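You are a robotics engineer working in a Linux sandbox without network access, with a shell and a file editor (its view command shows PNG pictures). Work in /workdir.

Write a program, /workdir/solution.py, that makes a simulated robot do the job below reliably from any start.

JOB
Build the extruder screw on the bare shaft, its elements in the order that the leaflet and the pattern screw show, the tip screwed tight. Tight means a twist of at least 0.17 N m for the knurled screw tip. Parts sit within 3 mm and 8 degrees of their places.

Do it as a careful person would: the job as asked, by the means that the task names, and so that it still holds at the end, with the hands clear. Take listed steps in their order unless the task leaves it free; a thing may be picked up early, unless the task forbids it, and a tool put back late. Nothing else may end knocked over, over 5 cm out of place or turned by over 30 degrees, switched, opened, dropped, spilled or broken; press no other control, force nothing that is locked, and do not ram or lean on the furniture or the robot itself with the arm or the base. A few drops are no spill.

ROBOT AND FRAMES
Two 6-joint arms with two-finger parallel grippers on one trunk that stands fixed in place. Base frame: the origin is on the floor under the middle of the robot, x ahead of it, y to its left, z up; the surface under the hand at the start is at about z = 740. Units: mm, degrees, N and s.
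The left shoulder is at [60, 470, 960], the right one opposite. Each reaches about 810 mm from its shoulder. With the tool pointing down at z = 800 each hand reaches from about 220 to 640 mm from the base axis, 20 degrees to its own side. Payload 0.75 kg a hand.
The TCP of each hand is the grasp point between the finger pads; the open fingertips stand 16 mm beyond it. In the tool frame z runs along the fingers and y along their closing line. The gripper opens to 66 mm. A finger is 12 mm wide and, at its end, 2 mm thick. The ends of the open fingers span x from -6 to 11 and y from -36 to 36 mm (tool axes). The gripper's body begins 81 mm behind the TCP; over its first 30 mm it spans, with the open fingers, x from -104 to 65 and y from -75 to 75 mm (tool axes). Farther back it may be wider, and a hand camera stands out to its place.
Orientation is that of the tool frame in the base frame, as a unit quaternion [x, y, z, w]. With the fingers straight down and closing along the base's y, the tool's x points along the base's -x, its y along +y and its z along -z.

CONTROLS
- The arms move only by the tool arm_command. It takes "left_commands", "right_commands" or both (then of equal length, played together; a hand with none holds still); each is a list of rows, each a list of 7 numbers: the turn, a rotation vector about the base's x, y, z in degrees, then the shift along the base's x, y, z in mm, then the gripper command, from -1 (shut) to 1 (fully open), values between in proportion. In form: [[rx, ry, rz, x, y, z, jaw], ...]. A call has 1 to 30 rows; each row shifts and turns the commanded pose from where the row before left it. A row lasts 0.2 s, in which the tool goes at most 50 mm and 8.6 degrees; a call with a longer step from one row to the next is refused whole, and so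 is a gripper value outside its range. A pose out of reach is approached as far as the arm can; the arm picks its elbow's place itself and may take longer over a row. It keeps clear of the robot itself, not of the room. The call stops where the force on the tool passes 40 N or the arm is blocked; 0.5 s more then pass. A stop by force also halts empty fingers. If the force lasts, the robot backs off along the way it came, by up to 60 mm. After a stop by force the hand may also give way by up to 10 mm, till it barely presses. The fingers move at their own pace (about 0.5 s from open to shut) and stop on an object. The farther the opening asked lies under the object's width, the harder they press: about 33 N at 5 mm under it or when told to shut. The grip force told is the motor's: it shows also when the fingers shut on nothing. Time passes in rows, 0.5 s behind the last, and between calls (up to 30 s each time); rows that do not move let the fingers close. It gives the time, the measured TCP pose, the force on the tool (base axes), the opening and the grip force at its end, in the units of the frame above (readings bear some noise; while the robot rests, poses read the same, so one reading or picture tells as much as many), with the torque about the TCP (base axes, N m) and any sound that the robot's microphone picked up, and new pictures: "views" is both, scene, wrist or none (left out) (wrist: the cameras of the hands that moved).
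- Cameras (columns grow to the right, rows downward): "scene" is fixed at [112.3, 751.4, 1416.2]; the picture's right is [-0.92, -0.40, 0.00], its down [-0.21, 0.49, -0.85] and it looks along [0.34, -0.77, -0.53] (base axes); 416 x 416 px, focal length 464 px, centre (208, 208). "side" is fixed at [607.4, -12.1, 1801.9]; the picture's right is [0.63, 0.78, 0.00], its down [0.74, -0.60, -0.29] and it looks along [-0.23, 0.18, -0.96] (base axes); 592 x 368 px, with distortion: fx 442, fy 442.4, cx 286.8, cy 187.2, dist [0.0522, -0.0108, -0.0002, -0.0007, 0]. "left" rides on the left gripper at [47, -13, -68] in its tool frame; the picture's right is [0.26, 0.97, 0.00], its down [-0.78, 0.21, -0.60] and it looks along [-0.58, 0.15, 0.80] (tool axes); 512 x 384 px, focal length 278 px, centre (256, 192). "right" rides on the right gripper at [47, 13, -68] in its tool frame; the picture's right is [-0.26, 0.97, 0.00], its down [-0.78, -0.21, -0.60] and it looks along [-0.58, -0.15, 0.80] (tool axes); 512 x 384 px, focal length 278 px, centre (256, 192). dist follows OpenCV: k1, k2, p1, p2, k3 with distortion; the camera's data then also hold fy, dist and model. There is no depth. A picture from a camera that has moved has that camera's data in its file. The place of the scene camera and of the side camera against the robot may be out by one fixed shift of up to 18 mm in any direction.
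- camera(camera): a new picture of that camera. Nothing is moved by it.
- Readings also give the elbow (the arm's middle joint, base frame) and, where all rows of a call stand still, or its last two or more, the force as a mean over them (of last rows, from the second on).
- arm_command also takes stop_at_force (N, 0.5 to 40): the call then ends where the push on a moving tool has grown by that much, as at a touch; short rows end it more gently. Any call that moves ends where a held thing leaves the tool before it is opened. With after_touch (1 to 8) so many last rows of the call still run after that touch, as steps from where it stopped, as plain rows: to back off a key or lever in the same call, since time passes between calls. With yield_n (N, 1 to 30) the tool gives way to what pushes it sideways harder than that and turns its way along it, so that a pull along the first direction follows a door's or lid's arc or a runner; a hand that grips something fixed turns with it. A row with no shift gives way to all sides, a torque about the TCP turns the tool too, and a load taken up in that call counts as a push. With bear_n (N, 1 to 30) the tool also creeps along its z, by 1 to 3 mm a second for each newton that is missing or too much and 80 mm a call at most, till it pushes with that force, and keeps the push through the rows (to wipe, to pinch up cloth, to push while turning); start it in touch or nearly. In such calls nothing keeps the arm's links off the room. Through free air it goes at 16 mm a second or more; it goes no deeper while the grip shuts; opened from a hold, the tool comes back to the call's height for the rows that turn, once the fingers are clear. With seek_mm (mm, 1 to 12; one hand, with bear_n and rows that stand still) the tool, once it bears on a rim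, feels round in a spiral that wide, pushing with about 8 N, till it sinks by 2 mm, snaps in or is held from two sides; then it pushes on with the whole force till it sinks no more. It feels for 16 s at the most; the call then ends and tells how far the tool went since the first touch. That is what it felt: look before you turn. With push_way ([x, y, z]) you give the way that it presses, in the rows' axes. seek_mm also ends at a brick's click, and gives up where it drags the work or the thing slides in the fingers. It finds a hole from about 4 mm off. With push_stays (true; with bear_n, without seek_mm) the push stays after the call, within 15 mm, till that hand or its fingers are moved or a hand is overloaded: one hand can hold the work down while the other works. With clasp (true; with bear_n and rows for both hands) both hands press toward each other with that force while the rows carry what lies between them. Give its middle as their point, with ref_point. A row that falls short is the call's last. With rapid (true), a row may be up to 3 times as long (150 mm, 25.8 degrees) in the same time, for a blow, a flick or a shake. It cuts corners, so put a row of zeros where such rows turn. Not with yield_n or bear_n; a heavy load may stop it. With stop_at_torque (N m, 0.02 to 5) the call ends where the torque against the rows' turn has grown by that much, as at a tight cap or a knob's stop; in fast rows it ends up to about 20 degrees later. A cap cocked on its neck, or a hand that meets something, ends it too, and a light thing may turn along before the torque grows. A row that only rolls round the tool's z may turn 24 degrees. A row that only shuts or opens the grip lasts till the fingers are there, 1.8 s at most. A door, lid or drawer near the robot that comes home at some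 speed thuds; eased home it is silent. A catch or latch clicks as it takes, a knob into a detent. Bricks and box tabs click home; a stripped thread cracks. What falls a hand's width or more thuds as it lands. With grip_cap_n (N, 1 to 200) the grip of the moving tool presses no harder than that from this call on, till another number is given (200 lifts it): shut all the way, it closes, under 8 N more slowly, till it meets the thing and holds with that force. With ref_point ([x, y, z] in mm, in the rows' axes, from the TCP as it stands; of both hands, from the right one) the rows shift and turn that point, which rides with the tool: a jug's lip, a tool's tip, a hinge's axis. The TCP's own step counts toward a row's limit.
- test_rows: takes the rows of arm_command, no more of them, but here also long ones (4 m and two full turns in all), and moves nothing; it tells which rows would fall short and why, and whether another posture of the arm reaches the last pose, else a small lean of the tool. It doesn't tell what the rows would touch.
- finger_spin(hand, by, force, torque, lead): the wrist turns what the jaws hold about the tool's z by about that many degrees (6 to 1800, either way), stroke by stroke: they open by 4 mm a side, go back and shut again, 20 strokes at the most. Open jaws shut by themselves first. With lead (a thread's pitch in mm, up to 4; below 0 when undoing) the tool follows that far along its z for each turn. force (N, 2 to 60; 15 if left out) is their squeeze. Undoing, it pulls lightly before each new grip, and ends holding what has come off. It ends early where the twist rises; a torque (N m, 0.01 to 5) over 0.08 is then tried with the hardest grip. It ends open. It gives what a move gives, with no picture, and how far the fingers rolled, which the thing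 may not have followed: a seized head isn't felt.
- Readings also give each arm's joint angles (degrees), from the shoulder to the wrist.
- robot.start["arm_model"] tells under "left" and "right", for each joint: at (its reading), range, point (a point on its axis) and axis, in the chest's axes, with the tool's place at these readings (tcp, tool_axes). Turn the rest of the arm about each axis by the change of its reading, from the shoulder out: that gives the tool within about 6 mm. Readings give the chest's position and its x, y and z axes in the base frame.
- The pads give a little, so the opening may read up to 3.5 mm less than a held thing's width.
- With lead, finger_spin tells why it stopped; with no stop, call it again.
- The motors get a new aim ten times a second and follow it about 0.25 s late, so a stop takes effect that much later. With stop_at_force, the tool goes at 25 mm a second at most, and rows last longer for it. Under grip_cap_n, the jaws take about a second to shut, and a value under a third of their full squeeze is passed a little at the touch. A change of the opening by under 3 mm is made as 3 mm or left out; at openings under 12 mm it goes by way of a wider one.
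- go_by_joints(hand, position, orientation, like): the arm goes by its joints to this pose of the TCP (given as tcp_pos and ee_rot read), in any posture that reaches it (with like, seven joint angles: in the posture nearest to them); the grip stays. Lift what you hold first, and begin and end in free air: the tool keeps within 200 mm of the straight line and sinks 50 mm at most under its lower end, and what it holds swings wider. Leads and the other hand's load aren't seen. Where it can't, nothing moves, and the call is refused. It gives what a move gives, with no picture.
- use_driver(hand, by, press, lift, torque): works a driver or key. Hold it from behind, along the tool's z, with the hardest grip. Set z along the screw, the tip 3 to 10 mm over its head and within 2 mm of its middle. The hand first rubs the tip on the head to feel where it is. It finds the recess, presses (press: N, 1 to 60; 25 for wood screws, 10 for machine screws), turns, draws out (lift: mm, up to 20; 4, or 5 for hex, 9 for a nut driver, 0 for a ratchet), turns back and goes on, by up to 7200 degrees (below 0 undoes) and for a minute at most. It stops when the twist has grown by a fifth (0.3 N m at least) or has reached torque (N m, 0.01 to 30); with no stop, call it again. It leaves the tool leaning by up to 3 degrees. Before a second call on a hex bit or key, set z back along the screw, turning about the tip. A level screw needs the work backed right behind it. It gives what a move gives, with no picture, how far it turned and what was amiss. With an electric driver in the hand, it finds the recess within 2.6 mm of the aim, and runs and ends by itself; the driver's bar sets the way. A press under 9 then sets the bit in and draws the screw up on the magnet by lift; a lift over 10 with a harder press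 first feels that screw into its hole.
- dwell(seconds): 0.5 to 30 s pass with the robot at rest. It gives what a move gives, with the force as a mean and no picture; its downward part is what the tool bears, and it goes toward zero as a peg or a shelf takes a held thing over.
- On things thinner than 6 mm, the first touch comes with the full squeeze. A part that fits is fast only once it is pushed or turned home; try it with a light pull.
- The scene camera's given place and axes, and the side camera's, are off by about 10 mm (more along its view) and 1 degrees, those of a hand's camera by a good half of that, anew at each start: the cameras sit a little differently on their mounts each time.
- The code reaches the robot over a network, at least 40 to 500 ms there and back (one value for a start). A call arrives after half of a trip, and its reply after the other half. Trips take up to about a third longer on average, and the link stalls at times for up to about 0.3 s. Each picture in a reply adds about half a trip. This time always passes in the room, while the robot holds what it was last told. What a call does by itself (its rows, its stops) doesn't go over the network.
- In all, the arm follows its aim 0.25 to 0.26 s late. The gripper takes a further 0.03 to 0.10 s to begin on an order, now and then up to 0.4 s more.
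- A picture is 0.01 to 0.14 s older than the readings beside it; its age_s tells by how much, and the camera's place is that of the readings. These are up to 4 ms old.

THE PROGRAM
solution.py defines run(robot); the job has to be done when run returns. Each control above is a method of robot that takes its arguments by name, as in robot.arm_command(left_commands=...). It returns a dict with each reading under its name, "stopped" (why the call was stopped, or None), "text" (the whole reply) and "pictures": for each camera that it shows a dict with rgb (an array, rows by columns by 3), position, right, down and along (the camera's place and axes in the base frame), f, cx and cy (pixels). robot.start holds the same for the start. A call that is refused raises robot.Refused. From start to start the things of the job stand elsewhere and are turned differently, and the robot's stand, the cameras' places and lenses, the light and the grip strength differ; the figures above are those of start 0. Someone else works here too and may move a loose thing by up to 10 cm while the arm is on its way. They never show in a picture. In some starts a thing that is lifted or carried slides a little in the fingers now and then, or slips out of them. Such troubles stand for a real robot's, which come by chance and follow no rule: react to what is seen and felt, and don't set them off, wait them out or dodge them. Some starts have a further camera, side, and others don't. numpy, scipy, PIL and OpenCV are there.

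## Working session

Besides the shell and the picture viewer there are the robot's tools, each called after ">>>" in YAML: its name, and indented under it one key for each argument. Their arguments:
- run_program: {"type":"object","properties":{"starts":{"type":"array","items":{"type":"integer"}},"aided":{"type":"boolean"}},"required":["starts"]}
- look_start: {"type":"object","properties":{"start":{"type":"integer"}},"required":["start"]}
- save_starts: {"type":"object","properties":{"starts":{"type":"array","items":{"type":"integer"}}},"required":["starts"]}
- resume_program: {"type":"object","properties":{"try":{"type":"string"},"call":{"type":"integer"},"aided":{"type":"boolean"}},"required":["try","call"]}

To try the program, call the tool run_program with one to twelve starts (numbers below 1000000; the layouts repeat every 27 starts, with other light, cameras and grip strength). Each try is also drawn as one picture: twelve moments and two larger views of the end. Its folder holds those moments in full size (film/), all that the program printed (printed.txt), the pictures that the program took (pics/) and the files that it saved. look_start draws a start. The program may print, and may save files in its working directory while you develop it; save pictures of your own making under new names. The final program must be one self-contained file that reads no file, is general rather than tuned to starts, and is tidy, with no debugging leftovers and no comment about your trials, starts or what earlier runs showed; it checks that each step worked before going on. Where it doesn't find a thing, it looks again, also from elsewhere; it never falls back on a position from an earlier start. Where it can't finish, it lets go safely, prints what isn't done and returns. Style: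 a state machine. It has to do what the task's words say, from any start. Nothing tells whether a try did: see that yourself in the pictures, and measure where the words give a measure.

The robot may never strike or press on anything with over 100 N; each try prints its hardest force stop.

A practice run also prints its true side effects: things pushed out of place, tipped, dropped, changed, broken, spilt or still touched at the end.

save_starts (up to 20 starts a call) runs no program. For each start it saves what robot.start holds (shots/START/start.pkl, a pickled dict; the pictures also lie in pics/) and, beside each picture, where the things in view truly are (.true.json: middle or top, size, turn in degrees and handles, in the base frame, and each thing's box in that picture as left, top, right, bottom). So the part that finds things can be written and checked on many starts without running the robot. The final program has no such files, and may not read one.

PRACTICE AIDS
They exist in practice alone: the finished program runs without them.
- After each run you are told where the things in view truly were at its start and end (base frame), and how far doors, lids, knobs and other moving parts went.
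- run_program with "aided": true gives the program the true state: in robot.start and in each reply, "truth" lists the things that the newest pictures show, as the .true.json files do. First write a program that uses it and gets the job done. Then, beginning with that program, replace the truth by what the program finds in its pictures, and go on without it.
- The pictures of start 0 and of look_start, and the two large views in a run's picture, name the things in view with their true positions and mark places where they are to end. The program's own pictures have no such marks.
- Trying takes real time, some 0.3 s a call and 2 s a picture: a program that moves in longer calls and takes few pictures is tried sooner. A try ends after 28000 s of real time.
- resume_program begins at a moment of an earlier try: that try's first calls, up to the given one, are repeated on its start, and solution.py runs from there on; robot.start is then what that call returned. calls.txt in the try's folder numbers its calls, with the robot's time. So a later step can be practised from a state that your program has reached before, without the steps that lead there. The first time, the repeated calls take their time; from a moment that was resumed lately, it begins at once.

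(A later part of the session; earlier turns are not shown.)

```bash
cd /workdir && cat src/c_arm.py src/o_turn.py
```

```text
# ---------------------------------------------------------------- one arm

def nominal_mount(side):
    right, down, along = [0.256 * side, 0.9667, 0], [-0.776, 0.2055 * side, -0.5965], [-0.5766, 0.1527 * side, 0.8027]
    return Rotation.from_matrix(np.array([right, down, along]).T).as_matrix(), np.array([47.2, -12.7 * side, -67.9])


class Lag:
    """How far each joint rests from its aim: it droops, and friction holds it back.

    A Kalman filter learns both for the shoulder and the elbow, which bear the arm's weight.
    """

    NOISE = np.array([1, 0.1, 0.22, 1, 1, 1])
    DRIFT = np.array([0, 1, 1, 0, 0, 0])[:, None, None] * np.diag([1, 0.15])

    def __init__(self, linkage):
        self.linkage = linkage
        self.way = np.zeros(6)
        self.sizes = np.array([(0, 0.1), (0.75, 0.55), (0.55, 0.33), (0, 0.17), (0, 0.17), (0, 0.17)])
        self.doubt = 0.06 * self.DRIFT

    def terms(self, read):
        elbow, wrist, waist, _, _, tool = self.linkage.links(read)
        middle = 0.3 * elbow + 0.55 * wrist + 60 * tool[:, 2] - 0.85 * self.linkage.shoulder
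        loads = np.array([1, max(middle @ waist[:, 0] / 235, 0.3), 1, 1, 1, 1])
        return loads[:, None] * np.c_[np.ones(6), -self.way]

    def aim(self, before, after):
        """Where to aim the joints so that they go from one posture to another."""
        self.way = np.sign(after - before) * (np.abs(after - before) > 0.04)
        self.doubt += self.DRIFT * (0.0005 + 0.0001 * np.abs(after - before).sum())
        return after - (self.terms(after) * self.sizes).sum(1)

    def learn(self, aim, read):
        terms = self.terms(read) * np.abs(self.way)[:, None]
        spread = apply(self.doubt, terms)
        gain = spread / ((terms * spread).sum(1) + self.NOISE ** 2)[:, None]
        self.sizes += gain * np.clip(read - aim - (terms * self.sizes).sum(1), -0.7, 0.7)[:, None]
        self.sizes = np.clip(self.sizes, [-0.5, 0.05], [2, 1.2])
        self.doubt -= gain[:, :, None] * spread[:, None]


class Arm:
    """Moves one soft arm. Postures are true joint angles: the readings plus the offsets found so far.

    The errors are the joints' offsets, the shoulder's shift, and the camera's turn and shift on its mount.
    """

    SPEED = np.array([4.0, 4, 4.5, 7, 6, 8])

    def __init__(self, robot, name):
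        self.robot, self.name = robot, name
        self.side = 1 if name == "left" else -1
        self.nominal, self.linkage = (Linkage(robot.start["arm_model"][name], np.array(robot.start["chest position"]))
                                      for _ in range(2))
        self.errors = np.zeros(15)
        self.mount = nominal_mount(self.side)
        self.lag = Lag(self.nominal)
        self.jaw = 1.0
        self.load = None
        self.take_readings(robot.start)
        self.command = self.read_pose

    def take_readings(self, reply):
        name = self.name
        self.reply = reply
        self.read_pose = (Rotation.from_quat(reply[name + "_ee_rot"]).as_matrix(),
                          np.array(reply[name + "_tcp_pos"], float))
        self.read = self.nominal.joints(*self.read_pose)
        self.gap = reply[name + "_finger_gap"]
        self.twist = reply[name + "_torque"][2]

    def true_of(self, read):
        return read + self.errors[:6]

    def read_of(self, q):
        return q - self.errors[:6]

    def correct(self, step):
        self.errors = self.errors + step
        self.linkage.shoulder = self.nominal.shoulder + self.errors[6:9]

    @property
    def q(self):
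        return self.true_of(self.read)

    @property
    def pose(self):
        return self.linkage.pose(self.q)

    @property
    def tcp(self):
        return self.pose[1]

    @property
    def lens(self):
        """The camera's axes and place in the tool frame."""
        return turn(self.errors[-6:-3]) @ self.mount[0], self.mount[1] + self.errors[-3:]

    def camera(self, q):
        (tool, tcp), (axes, eye) = self.linkage.pose(q), self.lens
        return tool @ axes, tcp + tool @ eye

    def clearance(self, room, q, gap=None, working=False):
        return room.clearance(self.linkage, self.side, q, self.gap if gap is None else gap, self.load, working)

    def leeway(self, room, q, gap, working=False):
        """The clearance, or nil for postures that the robot would take for touching its own base."""
        if not len(q):
            return np.zeros(0)
        own = Room().clearance(self.nominal, self.side, self.read_of(q), gap, floor=0)
        return self.clearance(room, q, gap, working) * (own > 6)

    def send(self, rows, **options):
        """Play rows and keep track of the commanded pose."""
        for first in range(0, len(rows), 30):
            part = [[float(v) for v in row] + [self.jaw] for row in rows[first:first + 30]]
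            reply = self.robot.arm_command(**{self.name + "_commands": part}, views="none", **options)
            self.take_readings(reply)
            if reply["stopped"] or "short by" in reply["text"]:
                self.command = self.read_pose
                raise Trouble(f"{self.name} arm: {reply['stopped'] or 'a pose is out of reach'}")
            for row in part:
                self.command = turn(row[:3]) @ self.command[0], self.command[1] + row[3:6]

    def follow(self, path, start=None, learn=True, **options):
        """Go through postures, aiming beyond each by the joints' droop and friction, and come to rest."""
        reads = self.read_of(np.vstack([self.q if start is None else start, path]))
        tool, tcp = self.command
        rows = []
        for before, after in zip(reads, reads[1:]):
            next_tool, next_tcp = self.nominal.pose(self.lag.aim(before, after))
            step = np.r_[turn_of(next_tool @ tool.T), next_tcp - tcp]
            count = int(max(norm(step[:3]) / 8.5, norm(step[3:]) / 49)) + 1
            rows += [step / count] * count
            tool, tcp = next_tool, next_tcp
        self.send(rows + [np.zeros(6)] * int(min(1.5 * np.abs(after - before).max(), 5)), **options)
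        if learn:
            self.lag.learn(self.nominal.joints(*self.command), self.read)

    def sweep(self, goals):
        """Go from posture to posture along straight lines of the joints, easing in and out."""
        path, q = [], self.q
        for goal in goals:
            count = int(1.3 * np.abs((goal - q) / self.SPEED).max()) + 2
            share = np.linspace(0, 1, count + 1)[1:, None]
            path += list(q + (goal - q) * (share + 3 * share ** 2 - 2 * share ** 3) / 2)
            q = goal
        self.follow(path)

    def line(self, tool, tcp, step=20.0):
        """Postures along the straight way of the tool to a pose."""
        now, here = self.pose
        spin = turn_of(tool @ now.T)
        count = int(max(norm(tcp - here) / step, norm(spin) / 5)) + 1
        share = np.linspace(0, 1, count + 1)[1:, None]
        return self.linkage.joints(turn(spin * share) @ now, here + (tcp - here) * share)

    def glide(self, tool, tcp, step=20.0, learn=True):
        self.follow(self.line(tool, tcp, step), learn=learn)

    def nudge(self, tcp):
        """Correct the place with the three big joints; the elbow moves in jerks, so it rests if little is asked of it."""
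        spins, pivots = self.linkage.axes(self.q)
        moves = np.cross(spins, self.tcp - pivots) * RAD
        change = np.linalg.lstsq(moves[:3].T, tcp - self.tcp, rcond=None)[0]
        if abs(change[2]) < 0.25:
            change = np.linalg.lstsq(moves[:2].T, tcp - self.tcp, rcond=None)[0]
        self.follow([self.q + np.pad(change, (0, 6 - len(change)))])

    def settle(self, tool, tcp, within, tries=4, step=20.0):
        """Glide to a pose and correct until the readings are close to it."""
        self.glide(tool, tcp, step)
        for _ in range(tries - 1):
            if norm(turn_of(self.pose[0] @ tool.T)) > 1.5:
                self.glide(tool, tcp, step)
            elif norm(self.tcp - tcp) > within:
                self.nudge(tcp)

    def travel(self, room, goal):
        self.sweep(find_way(self, room, self.q, goal))

    def set_jaws(self, gap, **options):
        self.jaw = float(np.clip(gap / 33 - 1, -1, 1))
        self.send([np.zeros(6)], **options)

    def synchronise(self):
        """Give the robot an absolute pose, so that the commanded one is known."""
        tool, tcp = self.nominal.pose(self.lag.aim(self.read, self.read))
        reply = self.robot.go_by_joints(hand=self.name, position=tcp.tolist(),
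                                        orientation=Rotation.from_matrix(tool).as_quat().tolist(),
                                        like=self.reply[self.name + "_joint angles"])
        self.command = tool, tcp
        self.take_readings(reply)


def find_way(arm, room, start, goal, margin=24.0):
    """Postures that lead to the goal clear of the room, from a lazily checked road map."""
    linkage = arm.linkage
    ends = np.array([start, goal])
    end_tcps, end_gaps = linkage.pose(ends)[1], arm.clearance(room, ends)

    def free(a, b):
        q = np.linspace(a, b, int(np.abs((b - a) / [1, 1, 1, 3, 2, 4]).max()) + 2)
        away = norm(linkage.pose(q)[1][:, None] - end_tcps)
        needed = np.minimum((end_gaps - 3 + 0.15 * away).min(1), margin)
        return (arm.clearance(room, q) >= needed).all()

    if free(start, goal):
        return [goal]
    chance = np.random.default_rng(0)
    for count in (60, 200, 500):
        share = np.clip(chance.uniform(-0.4, 1.4, (count, 1)) + chance.normal(0, 0.15, (count, 6)), 0, 1)
        nodes = start + (goal - start) * share
        nodes += chance.uniform(0, 1, (count, 1)) * chance.normal([0, -22, 0, 0, 8, 0], [9, 12, 16, 12, 18, 25], (count, 6))
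        nodes = nodes[linkage.slack(nodes) > 0]
        nodes = np.vstack([ends, nodes[arm.clearance(room, nodes) > margin]])
        costs = norm((nodes[:, None] - nodes) / Arm.SPEED) + 3
        queue, parent = [(costs[0, 1], 0.0, 0, 0)], {}
        while queue:
            _, spent, node, before = heapq.heappop(queue)
            if node in parent or (node and not free(nodes[before], nodes[node])):
                continue
            parent[node] = before
            if node == 1:
                way = [1]
                while parent[way[-1]]:
                    way.append(parent[way[-1]])
                return list(nodes[way[::-1]])
            for other in {1, *np.argsort(costs[node])[:30].tolist()} - parent.keys():
                cost = spent + costs[node, other]
                heapq.heappush(queue, (cost + costs[other, 1], cost, other, node))
    raise Trouble(f"{arm.name} arm: no clear way")


# ---------------------------------------------------------------- turning the tip

class Turner:
    """Turns the tip in strokes of a leaning hand, with the fingertips just above the top element.

    The wrist's torque reading is too rough to tell when the tip is tight. The fingers tell it: at about twice
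    the twist asked for they slip, and the knurl then pries them apart.
    """

    def __init__(self, bench, arm, lean, first, span):
        self.bench, self.arm, self.lean = bench, arm, lean
        self.azimuths = first - np.arange(0, span + 1, 10)
        self.pad = np.r_[bench.stud[:2], SCREWING_LEVEL]

    def pose(self, azimuth, back=0):
        tool = hand_attitude(azimuth, self.lean)
        return tool, self.pad - tool @ PAD - back * way_in(tool)

    def swing(self, start, end):
        path = self.arm.linkage.joints(*self.pose(np.linspace(start, end, int(abs(end - start) / 6) + 2)))
        self.arm.follow(path[1:], path[0], learn=self.arm.jaw > 0)

    def sight(self):
        """Aim by a picture of the tip and the element under it, and give the gap between them."""
        view, kind = self.bench.picture(self.arm), self.bench.stack[-2]
        seat = self.pad - (SCREWING_LEVEL - SHAFT_TOP) * UP
        tip = Fit(view, SHAPES["tip"], np.eye(3), seat + (HEIGHTS["tip"] / 2 + 3) * UP).search(6, level=False)
        tip.refine([0.3, 0.3, 0.01, 1, 1, 1])
        top = Fit(view, SHAPES[kind], rz(90) @ self.bench.shaft.axes, seat - HEIGHTS[kind] / 2 * UP).search(4, level=False)
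        top.refine([0.3, 0.3, 4, 1, 1, 1])
        gap = tip.place[2] - top.place[2] - (HEIGHTS["tip"] + HEIGHTS[kind]) / 2
        note("sight tip", round(tip.score, 2), round(top.score, 2), tip.place, top.place, round(gap, 2), truly(self.bench.robot, "tip"))
        if min(tip.score, top.score) < 0.25:
            return None
        self.pad = np.r_[tip.place[:2], top.place[2] + HEIGHTS[kind] / 2 + SCREWING_LEVEL - SHAFT_TOP]
        return gap

    def approach(self):
        """Bring the open fingers round the tip and look at it from both ends of the stroke."""
        arm, first, last = self.arm, self.azimuths[0], self.azimuths[-1]
        arm.set_jaws(OPEN_GAP)
        self.bench.travel(arm, arm.linkage.joints(*self.pose(last, 40)))
        arm.settle(*self.pose(last), 1.5, 2, step=10)
        gaps = [self.sight()]
        self.swing(last, first)
        if gaps + [self.sight()] == [None, None]:
            raise Trouble("the tip is not seen between the fingers")

    def take_hold(self):
        """Grip at the right height: lower, the fingers would catch the element; higher, they would slip too soon."""
        arm, (tool, tcp) = self.arm, self.pose(self.azimuths[0])
        for count in range(16):
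            miss = arm.tcp - tcp
            if abs(miss[2]) < 1.1 and norm(miss) < 2.2:
                arm.set_jaws(0)
                note("hold", count, miss, arm.tcp - tcp, arm.gap)
                if not 20 < arm.gap < 26:
                    raise Trouble("the tip is not between the fingers")
                return
            if count % 4 == 3:
                arm.glide(tool, tcp + 8 * UP)
                arm.glide(tool, tcp, step=4)
            else:
                arm.nudge(tcp)
        raise Trouble("the hand doesn't settle at the tip")

    def stroke(self):
        """Grip, turn clockwise, let go and swing back; gives the angle turned and whether the fingers slipped."""
        arm, gaps, slipped = self.arm, [], False
        self.take_hold()
        for start, end in zip(self.azimuths, self.azimuths[1:]):
            gaps.append(arm.gap)
            self.swing(start, end)
            slipped = arm.gap > min(gaps) + 0.25
            if slipped:
                break
        note("stroke", np.array(gaps + [arm.gap]), slipped, arm.tcp - self.pose(end)[1], truly(self.bench.robot, "tip"))
        arm.set_jaws(OPEN_GAP)
        self.swing(end, self.azimuths[0])
        return self.azimuths[0] - end, slipped

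    def leave(self):
        self.arm.glide(*self.pose(self.azimuths[0], 40))
```

```bash
cd /workdir && cat src/a_geometry.py src/b_room.py src/m_plan.py src/n_hand.py
```

```text
"""Build the extruder screw on the bare shaft and screw its tip tight.

Both hand cameras survey the bench and calibrate the arms on what they see. Each part is then looked
at closely, picked up, measured in the fingers and threaded on the shaft; the tip is turned home in
strokes until the fingers slip on it. Lengths are in mm, angles in degrees.
"""
import contextlib
import heapq

import cv2
import numpy as np
from scipy.spatial.transform import Rotation

ORDER = ("feed", "feed", "metering", "kneading", "kneading", "reverse", "feed", "metering", "mixer", "metering",
         "metering")
SEARCH_RADIUS = 480.0
TABLE = 740.0
COLLAR_TOP = TABLE + 24
SHAFT_TOP = TABLE + 226
STUD_TOP = TABLE + 236
UP = np.array([0.0, 0.0, 1.0])
RAD = np.pi / 180


class Trouble(Exception):
    """A step did not work; the state machine decides how to go on."""


class NoView(Trouble):
    """No hand camera can be brought to see a place."""


# ---------------------------------------------------------------- geometry

def norm(v):
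    return np.linalg.norm(v, axis=-1)


def unit(v):
    return v / np.maximum(norm(v), 1e-12)[..., None]


def wrap(angle, period=360):
    return (angle + period / 2) % period - period / 2


def turn(vector):
    return Rotation.from_rotvec(np.array(vector, float) * RAD).as_matrix()


def turn_of(matrix):
    return Rotation.from_matrix(matrix).as_rotvec() / RAD


def about(axis, angle):
    """Rotation matrices about a coordinate axis, for any array of angles."""
    angle = np.asarray(angle, float) * RAD
    i, j = (axis + 1) % 3, (axis + 2) % 3
    matrix = np.zeros(angle.shape + (3, 3))
    matrix[..., axis, axis] = 1
    matrix[..., i, i] = matrix[..., j, j] = np.cos(angle)
    matrix[..., j, i] = np.sin(angle)
    matrix[..., i, j] = -np.sin(angle)
    return matrix


def ry(angle):
    return about(1, angle)


def rz(angle):
    return about(2, angle)


def transposed(matrix):
    return np.swapaxes(matrix, -1, -2)


def apply(matrix, vector):
    return (matrix @ np.asarray(vector, float)[..., None])[..., 0]


def heading(vector):
    return np.arctan2(vector[..., 1], vector[..., 0]) / RAD


def straightened(axes, direction):
    """The axes, turned as little as may be to have their z along a direction."""
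    normal = np.cross(axes[:, 2], unit(direction))
    return turn(unit(normal) * np.arctan2(norm(normal), axes[:, 2] @ unit(direction)) / RAD) @ axes


def hand_attitude(azimuth, lean):
    """The fingers point down, leaning toward the azimuth; a positive lean lowers the camera's side."""
    return rz(azimuth) @ ry(180 - np.asarray(lean, float))


class Linkage:
    """Closed-form kinematics of one arm, with waist and rolls counted anticlockwise."""

    LOW = np.array([-120.0, -90, 28, -105, 14, -166])
    HIGH = np.array([120.0, 65, 165, 105, 119, 166])

    def __init__(self, model, chest):
        moving = [0, 1, 3, 4, 5, 6]
        points = np.array(model["point"])[moving] + chest
        way = np.sign(model["axis"][0][2])
        self.signs = np.array([way, 1, 1, way, 1, way])
        at = np.array(model["at"])[moving] * self.signs
        self.shoulder = points[1]
        self.upper = (rz(at[0]) @ ry(at[1])).T @ (points[2] - points[1]) * [1, 0, 1]
        self.fore = norm(points[4] - points[2])
        self.hand = norm(np.array(model["tcp"]) + chest - points[4])

    def links(self, q):
        """Elbow, wrist and the frames of waist, forearm, wrist and tool."""
        waist = rz(q[..., 0])
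        fore = waist @ ry(q[..., 1] + q[..., 2])
        roll = fore @ rz(q[..., 3])
        tool = roll @ ry(q[..., 4]) @ rz(q[..., 5])
        elbow = self.shoulder + waist @ ry(q[..., 1]) @ self.upper
        return elbow, elbow + self.fore * fore[..., 2], waist, fore, roll, tool

    def pose(self, q):
        _, wrist, _, _, _, tool = self.links(q)
        return tool, wrist + self.hand * tool[..., 2]

    def axes(self, q):
        """Direction of each joint's axis and a point on it."""
        elbow, wrist, waist, fore, roll, tool = self.links(q)
        return (np.array([UP, waist[:, 1], waist[:, 1], fore[:, 2], roll[:, 1], tool[:, 2]]),
                np.array([self.shoulder, self.shoulder, elbow, wrist, wrist, wrist]))

    def joints(self, tool, tcp):
        """Elbow-up joint angles; a pose out of reach gives a stretched elbow."""
        reach = tcp - self.hand * tool[..., 2] - self.shoulder
        far, upper = norm(reach), norm(self.upper)
        rise = np.arcsin(reach[..., 2] / far) / RAD

        def corner(near, opposite):
            return np.arccos(np.clip((near ** 2 + far ** 2 - opposite ** 2) / (2 * near * far), -1, 1)) / RAD

        waist = heading(reach)
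        shoulder = np.arctan2(self.upper[2], self.upper[0]) / RAD - rise - corner(upper, self.fore)
        pitch = 90 - rise + corner(self.fore, upper)
        rest = transposed(rz(waist) @ ry(pitch)) @ tool
        return np.stack([waist, shoulder, pitch - shoulder, heading(rest[..., 2]),
                         np.arccos(np.clip(rest[..., 2, 2], -1, 1)) / RAD,
                         np.arctan2(rest[..., 2, 1], -rest[..., 2, 0]) / RAD], -1)

    def slack(self, q):
        """Degrees left to the nearest working limit of a joint."""
        return np.minimum(q - self.LOW, self.HIGH - q).min(-1)


# ---------------------------------------------------------------- what stands in the way

SLAB_FRONT, SLAB_TOP = 170.0, 834.0


def hand_boxes(side, gap):
    """Centres and half sizes of boxes round a hand, in its tool frame; the fingertips come last."""
    camera = sorted([-2 * side, -31 * side])
    boxes = [(-28, 22, -78, 78, -102, -72), (22, 66, *camera, -104, -64), (-120, -30, -26, 26, -144, -96),
             (-36, 36, -36, 36, -190, -100)]
    for x0, x1, thick, z0, z1 in ((-33, 25, 28, -72, -32), (-24, 21, 22, -32, -15), (-14, 15, 14, -15, 2),
                                  (-7, 8, 6, 2, 16)):
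        boxes += [(x0, x1, gap / 2, gap / 2 + thick, z0, z1), (x0, x1, -gap / 2 - thick, -gap / 2, z0, z1)]
    spans = np.array(boxes, float).reshape(-1, 3, 2)
    return spans.mean(2), (spans[..., 1] - spans[..., 0]) / 2


def arm_balls(linkage, q):
    """Centres and radii of balls along the upper arm and the forearm."""
    elbow, wrist = linkage.links(q)[:2]
    upper = [linkage.shoulder + (elbow - linkage.shoulder) * t for t in (0.4, 0.7, 1.0)]
    fore = [elbow + (wrist - elbow) * t for t in np.linspace(0.16, 1, 7)]
    return np.stack(upper + fore, -2), np.array([50.0] * 3 + [40.0] * 6 + [45.0])


def column(xy, bottom, top, radius):
    heights = np.linspace(bottom, top, int((top - bottom) / 14) + 2)
    return [(xy[0], xy[1], z, radius) for z in heights]


class Room:
    """Balls and convex blocks that an arm has to keep clear of, besides the bench and the base slab.

    Farther than SEARCH_RADIUS from the middle nothing has been looked at, so the hand stays high there.
    """

    CORNERS = np.array([(x, y, z) for x in (-1, 1) for y in (-1, 1) for z in (-1, 1)], float)

    def __init__(self, balls=(), blocks=(), middle=None):
        self.balls = np.array(balls, float).reshape(-1, 4)
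        self.blocks, self.middle = list(blocks), middle

    def to_blocks(self, points):
        ahead, above = points[..., 0] - SLAB_FRONT, points[..., 2] - SLAB_TOP
        gaps = np.hypot(np.maximum(ahead, 0), np.maximum(above, 0)) + np.minimum(np.maximum(ahead, above), 0)
        for normals, offsets in self.blocks:
            gaps = np.minimum(gaps, (points @ normals.T - offsets).max(-1))
        if self.middle is not None:
            inside = SEARCH_RADIUS + 60 - norm(points[..., :2] - self.middle[:2])
            gaps = np.minimum(gaps, np.maximum(inside, points[..., 2] - TABLE - 165))
        return gaps

    def clearance(self, linkage, side, q, gap, load=None, working=False, floor=TABLE):
        """Least distance to anything for each posture; working fingertips may come down to the bench."""
        q = np.reshape(q, (-1, 6))
        if len(q) > 400:
            return np.concatenate([self.clearance(linkage, side, q[i:i + 400], gap, load, working, floor)
                                   for i in range(0, len(q), 400)])
        tool, tcp = linkage.pose(q)
        centres, halves = hand_boxes(side, gap)
        if load is not None and not working:
            centres, halves = np.vstack([centres, load]), np.vstack([halves, [15, 13, 15]])
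        corners = centres[:, None] + halves[:, None] * self.CORNERS
        rail = (corners[0, [0, 1, 4, 5]] + corners[0, [2, 3, 6, 7]]) / 2
        points = np.vstack([rail, corners.reshape(-1, 3)]) @ transposed(tool) + tcp[:, None]
        low = points[:, :-32] if working else points
        least = np.minimum(low[..., 2].min(1) - floor, self.to_blocks(points).min(1))
        joints, radii = arm_balls(linkage, q)
        least = np.minimum(least, (np.minimum(self.to_blocks(joints), joints[..., 2] - floor) - radii).min(1))
        if len(self.balls):
            apart = norm(joints[:, :, None] - self.balls[:, :3]) - radii[:, None] - self.balls[:, 3]
            least = np.minimum(least, apart.min((1, 2)))
            local = (self.balls[:, :3] - tcp[:, None]) @ tool
            i, j = np.nonzero(norm(local - [0, 0, -90]) < 190 + self.balls[:, 3])
            out = np.abs(local[i, j, None] - centres) - halves
            gaps = norm(np.maximum(out, 0)) + np.minimum(out.max(-1), 0)
            np.minimum.at(least, i, gaps.min(1) - self.balls[j, 3])
        return np.minimum(least, 60)


# ---------------------------------------------------------------- choosing arm and grasp

LEANS = [-45, -35, -25, -15, 0, 15, 25, 35, 45, 55]
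AZIMUTHS = np.arange(0, 360, 10)
PAD = np.array([1.0, 0, 9])
OPEN_GAP = 44
LET_GO_LEVEL = SHAFT_TOP - 26
SCREWING_LEVEL = SHAFT_TOP + 13.5
# Grasps of a lying part with the palm over its nose: lean and azimuth from the nose, then the lean that stands it up.
RIGHTING = ((-35, 0, 55), (45, 180, -45))


def way_in(tool):
    """The hand comes to a grasp halfway between straight down and along its fingers."""
    return unit(tool[..., 2] - UP)


def pad_rise(tool):
    """How high the pads' middle has to be over a level for the fingertips to stay 3 mm above it."""
    return 3 + 7 * np.abs(tool[..., 2, 2:]) + 6.5 * np.abs(tool[..., 2, :1])


def over(tool, xy, level):
    """The TCP that has the pads round an upright axis and the fingertips just above a level."""
    return np.r_[xy[:2], level] + pad_rise(tool) * UP - tool @ PAD


def beside_stud(tool, stud):
    """The TCP from which the camera sees the stud next to a held part."""
    along, across = tool @ [-0.53, 0, 0.85], tool @ [0.85, 0, 0.53]
    deeper = np.maximum(24 + 30 * across[..., 2:], 0) / np.maximum(-along[..., 2:], 0.1)
    return stud - 30 * across - deeper * along - tool @ PAD


def strain(arm, room, tools, stages):
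    """How awkward each attitude is at some places of the TCP; infinite where it can't be held."""
    q = np.array([arm.linkage.joints(tools, tcp) for tcp in stages])
    slack = arm.linkage.slack(q).min(0)
    good = slack > 2
    leeway = np.min([arm.leeway(room, stage[good], OPEN_GAP, working=True) for stage in q], axis=0)
    cost = np.full(slack.shape, np.inf)
    cost[good] = np.where(leeway > 3, 8 / slack[good] + 8 / np.maximum(leeway, 3), np.inf)
    return cost + 3 * (1 + tools[..., 2, 2])


def attitudes(yaw):
    return hand_attitude(yaw + AZIMUTHS[None], np.array(LEANS)[:, None])


def least(costs):
    return costs.min(), np.unravel_index(costs.argmin(), costs.shape)


class Move:
    """One arm takes a part and brings it, with the hand in a given attitude, to the shaft or to a place."""

    def __init__(self, cost, arm, part, grasp, attitude, place=None):
        self.cost, self.arm, self.part, self.attitude, self.place = cost, arm, part, attitude, place
        self.lean, self.azimuth = LEANS[grasp[0]], AZIMUTHS[grasp[1]]

    def turn_back(self):
        """Make it the move that puts the part back as it was."""
        self.attitude, self.place = self.grasp(self.part.axes, self.part.place)[0], self.part.place

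    def grasp(self, axes, place):
        """The tool's pose for the part in this pose."""
        tool = hand_attitude(yaw_of(axes) + self.azimuth, self.lean)
        height = HEIGHTS[self.part.kind]
        if not lies(axes):
            return tool, over(tool, place, place[2] - height / 2)
        palm_side = 1 if self.part.kind == "tip" else np.clip(-1.8 * tool[:, 2] @ axes[:, 2], -1, 1)
        return tool, place + palm_side * (12.5 - height / 2) * axes[:, 2] - tool @ PAD


class Planner:
    """Rates grasps, as tables by lean and by azimuth from the part's yaw, and picks the easiest next move.

    After failures the ratings are shaken, so that something else is tried.
    """

    RELAY = 5.0

    def __init__(self, bench, failures):
        self.bench = bench
        self.whim, self.chance = max(failures - 1, 0), np.random.default_rng(failures)
        self.bore_yaw = heading(bench.shaft.axes[:, 1])
        self.at_shaft = {arm: self.shaft_strain(arm) for arm in bench.arms}

    def shaft_strain(self, arm):
        tools, stud = attitudes(self.bore_yaw), self.bench.stud
        stages = [beside_stud(tools, stud) + 10 * UP, over(tools, stud, STUD_TOP + 10), over(tools, stud, LET_GO_LEVEL)]
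        return strain(arm, self.bench.room(self.bench.shaft), tools, stages)

    def bench_strain(self, arm, part, place, yaw):
        tools = attitudes(yaw)
        tcp = over(tools, place, TABLE)
        return strain(arm, self.bench.room(part), tools, [tcp, tcp - 55 * way_in(tools), tcp + 40 * UP])

    def grasp_strain(self, arm, part):
        costs = self.bench_strain(arm, part, part.place, yaw_of(part.axes))
        if lies(part.axes):
            costs[:, AZIMUTHS % 180 != 0] = np.inf
        return costs + 0.5 * (arm is not self.bench.busy) + self.whim * self.chance.random(costs.shape)

    @staticmethod
    def righting_grasps(kind):
        return [((LEANS.index(lean), (azimuth + flip) % 360 // 10), upright) for lean, azimuth, upright in RIGHTING
                for flip in ((0,) if kind == "tip" else (0, 180))]

    def threading(self, arm, kind, lying):
        """For each grasp, the least strain at the shaft and the hand's attitude for it."""
        costs, tools = self.at_shaft[arm], attitudes(self.bore_yaw)
        rows, columns = np.indices(costs.shape)
        if kind == "tip":
            costs = np.maximum(costs, np.roll(costs, 1, 1))
            columns = costs.argmin(1)[rows]
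        else:
            columns = np.where(costs <= np.roll(costs, 18, 1), columns, (columns + 18) % 36)
        costs, tools = costs[rows, columns], tools[rows, columns]
        if not lying:
            return costs, tools
        laid, laid_tools = np.full(costs.shape, np.inf), tools.copy()
        for grasp, upright in self.righting_grasps(kind) if kind == "tip" else ():
            laid[grasp], laid_tools[grasp] = costs[LEANS.index(upright), 0], tools[LEANS.index(upright), 0]
        return laid, laid_tools

    def onward(self, tables, kind, lying):
        """For each yaw of a part at a place with these tables, the least strain from there on."""
        best = np.full(36, np.inf)
        for arm, table in tables.items():
            costs = self.threading(arm, kind, lying)[0]
            for grasp, _ in self.righting_grasps(kind) if lying else ():
                costs[grasp] = min(costs[grasp], 2 * self.RELAY)
            best = np.minimum(best, [(np.roll(table, -yaw, 1) + costs).min() for yaw in range(36)])
        return best

    def relays(self, part, grasps):
        """Moves that set a part down elsewhere, turned, or stood up."""
        lying, tools = lies(part.axes), attitudes(0)
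        for place in self.bench.free_places(part):
            tables = {arm: self.bench_strain(arm, part, place, 0) for arm in self.bench.arms}
            onward = self.onward(tables, part.kind, lying) + self.RELAY
            standing = self.onward(tables, part.kind, False).clip(0, 2 * self.RELAY).mean() + self.RELAY
            for arm, table in tables.items():
                cost, (yaw, *grasp) = least(np.array([grasps[arm] + np.roll(table, -yaw, 1) + onward[yaw]
                                                      for yaw in range(36)]))
                yield Move(cost, arm, part, grasp, tools[grasp[0], (grasp[1] + yaw) % 36], place)
                for grasp, upright in self.righting_grasps(part.kind) if lying else ():
                    row = LEANS.index(upright - 10 * np.sign(upright))
                    cost = grasps[arm][grasp] + table[row].min() + standing
                    yield Move(cost, arm, part, grasp, tools[row, table[row].argmin()], place)

    def next_move(self, parts):
        """The easiest move that gets one of these parts on the shaft, or nearer to that."""
        moves, grasps = [], {}
        for part in parts:
            grasps[part] = {arm: self.grasp_strain(arm, part) for arm in self.bench.arms}
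            for arm, table in grasps[part].items():
                costs, tools = self.threading(arm, part.kind, lies(part.axes))
                cost, grasp = least(table + costs)
                moves.append(Move(cost, arm, part, grasp, tools[grasp]))
        if min(move.cost for move in moves) > 2 * self.RELAY:
            moves += [move for part in parts for move in self.relays(part, grasps[part])]
        move = min(moves, key=lambda move: move.cost)
        if move.cost == np.inf:
            raise Trouble(f"no way to bring the {move.part.kind} to the shaft")
        return move

    def strokes(self):
        """The arm, the lean and the range of azimuths for the longest easy stroke round the tip."""
        options, stud = [], self.bench.stud
        tools, room = attitudes(0), self.bench.room(self.bench.shaft)
        tcp = np.r_[stud[:2], SCREWING_LEVEL] - tools @ PAD
        for arm in self.bench.arms:
            costs = strain(arm, room, tools, [tcp, tcp - 40 * way_in(tools)])
            for lean in (35, 45, 55):
                for steps in range(3, 10):
                    worst = np.max([np.roll(costs[LEANS.index(lean)], step) for step in range(steps + 1)], axis=0)
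                    options.append((worst.min() - 0.5 * steps + abs(lean - 45) / 10, arm, lean,
                                    AZIMUTHS[worst.argmin()], 10 * steps))
        cost, *stroke = min(options, key=lambda option: option[0])
        if cost == np.inf:
            raise Trouble("no arm can turn the tip")
        return stroke


# ---------------------------------------------------------------- a part in the fingers

class Grip:
    """A part that an arm holds, with its pose in the tool frame."""

    def __init__(self, arm, kind, axes, place):
        self.arm, self.kind = arm, kind
        self.failures = 0
        self.keep(axes, place)

    def keep(self, axes, place):
        """Take a pose in the base frame, less what the flat pads don't allow."""
        tool, tcp = self.arm.pose
        axes, place = tool.T @ axes, (place - tcp) @ tool
        self.axes = straightened(axes, axes[:, 2] * [1, 0, 1])
        self.place = self.arm.load = place * [1, 0, 1]

    @property
    def pose(self):
        tool, tcp = self.arm.pose
        return tool @ self.axes, tcp + tool @ self.place

    @property
    def foot(self):
        """The middle of the part's underside."""
        axes, place = self.pose
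        return place - HEIGHTS[self.kind] / 2 * axes[:, 2]

    @property
    def holds(self):
        return self.arm.jaw < 0 and 19 < self.arm.gap < 28

    def make_sure(self):
        if not self.holds:
            raise Trouble(f"the {self.kind} is not in the fingers")

    def tool_for(self, axes, foot):
        """The tool's pose that gives the part this attitude and underside."""
        tool = axes @ self.axes.T
        return tool, foot + HEIGHTS[self.kind] / 2 * axes[:, 2] - tool @ self.place

    def depth(self, tool):
        """How far the part reaches below the TCP when the tool has this attitude."""
        rise = abs((tool @ self.axes)[2, 2])
        return HEIGHTS[self.kind] / 2 * rise + 12.3 * np.sqrt(max(1 - rise ** 2, 0)) - (tool @ self.place)[2]

    def measure(self, view):
        """Find the part between the fingers, also where it has slid to, and hide it from other fits."""
        self.make_sure()
        (axes, place), closing, shape = self.pose, self.arm.pose[0][:, 1], SHAPES[self.kind]
        frame = np.array([np.cross(closing, axes[:, 2]), closing, axes[:, 2]]).T
        spread = [0.5, 1.5, 4, 1.0, 0.4, 1.0]
        fit = Fit(view, shape, axes, place).refine(spread, frame=frame)
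        slid = sorted((Fit(view, shape, turn(frame @ [0, tilt, spin]) @ axes, place).search(7, level=False)
                       for tilt in range(-24, 25, 8) for spin in ((0,) if self.kind == "tip" else (-12, 0, 12))),
                      key=lambda other: -other.score)
        for other in slid[:5]:
            other.place -= closing * ((other.place - place) @ closing)
            other.refine([0.5, 4, 5, 3, 0.4, 3], (4, 3, 2.5, 2, 1.5, 1.5), frame)
        best = max(slid[:5], key=lambda other: other.score)
        note("grip", self.kind, round(fit.score, 2), round(best.score, 2), round(fit.seen, 2), (fit.place - place) @ frame, turn_of(fit.axes @ axes.T) @ frame, (best.place - place) @ frame, turn_of(best.axes @ axes.T) @ frame)
        if best.score > fit.score + 0.06:
            fit = best
        if fit.score > 0.25:
            self.keep(fit.axes, fit.place)
        axes, place = self.pose
        half = HEIGHTS[self.kind] / 2 + 0.5
        hide_hull(view.open, view, post_points((0, 0), -half, half, 14) @ axes.T + place)
        view.maps = None
        return fit.score > 0.25
```

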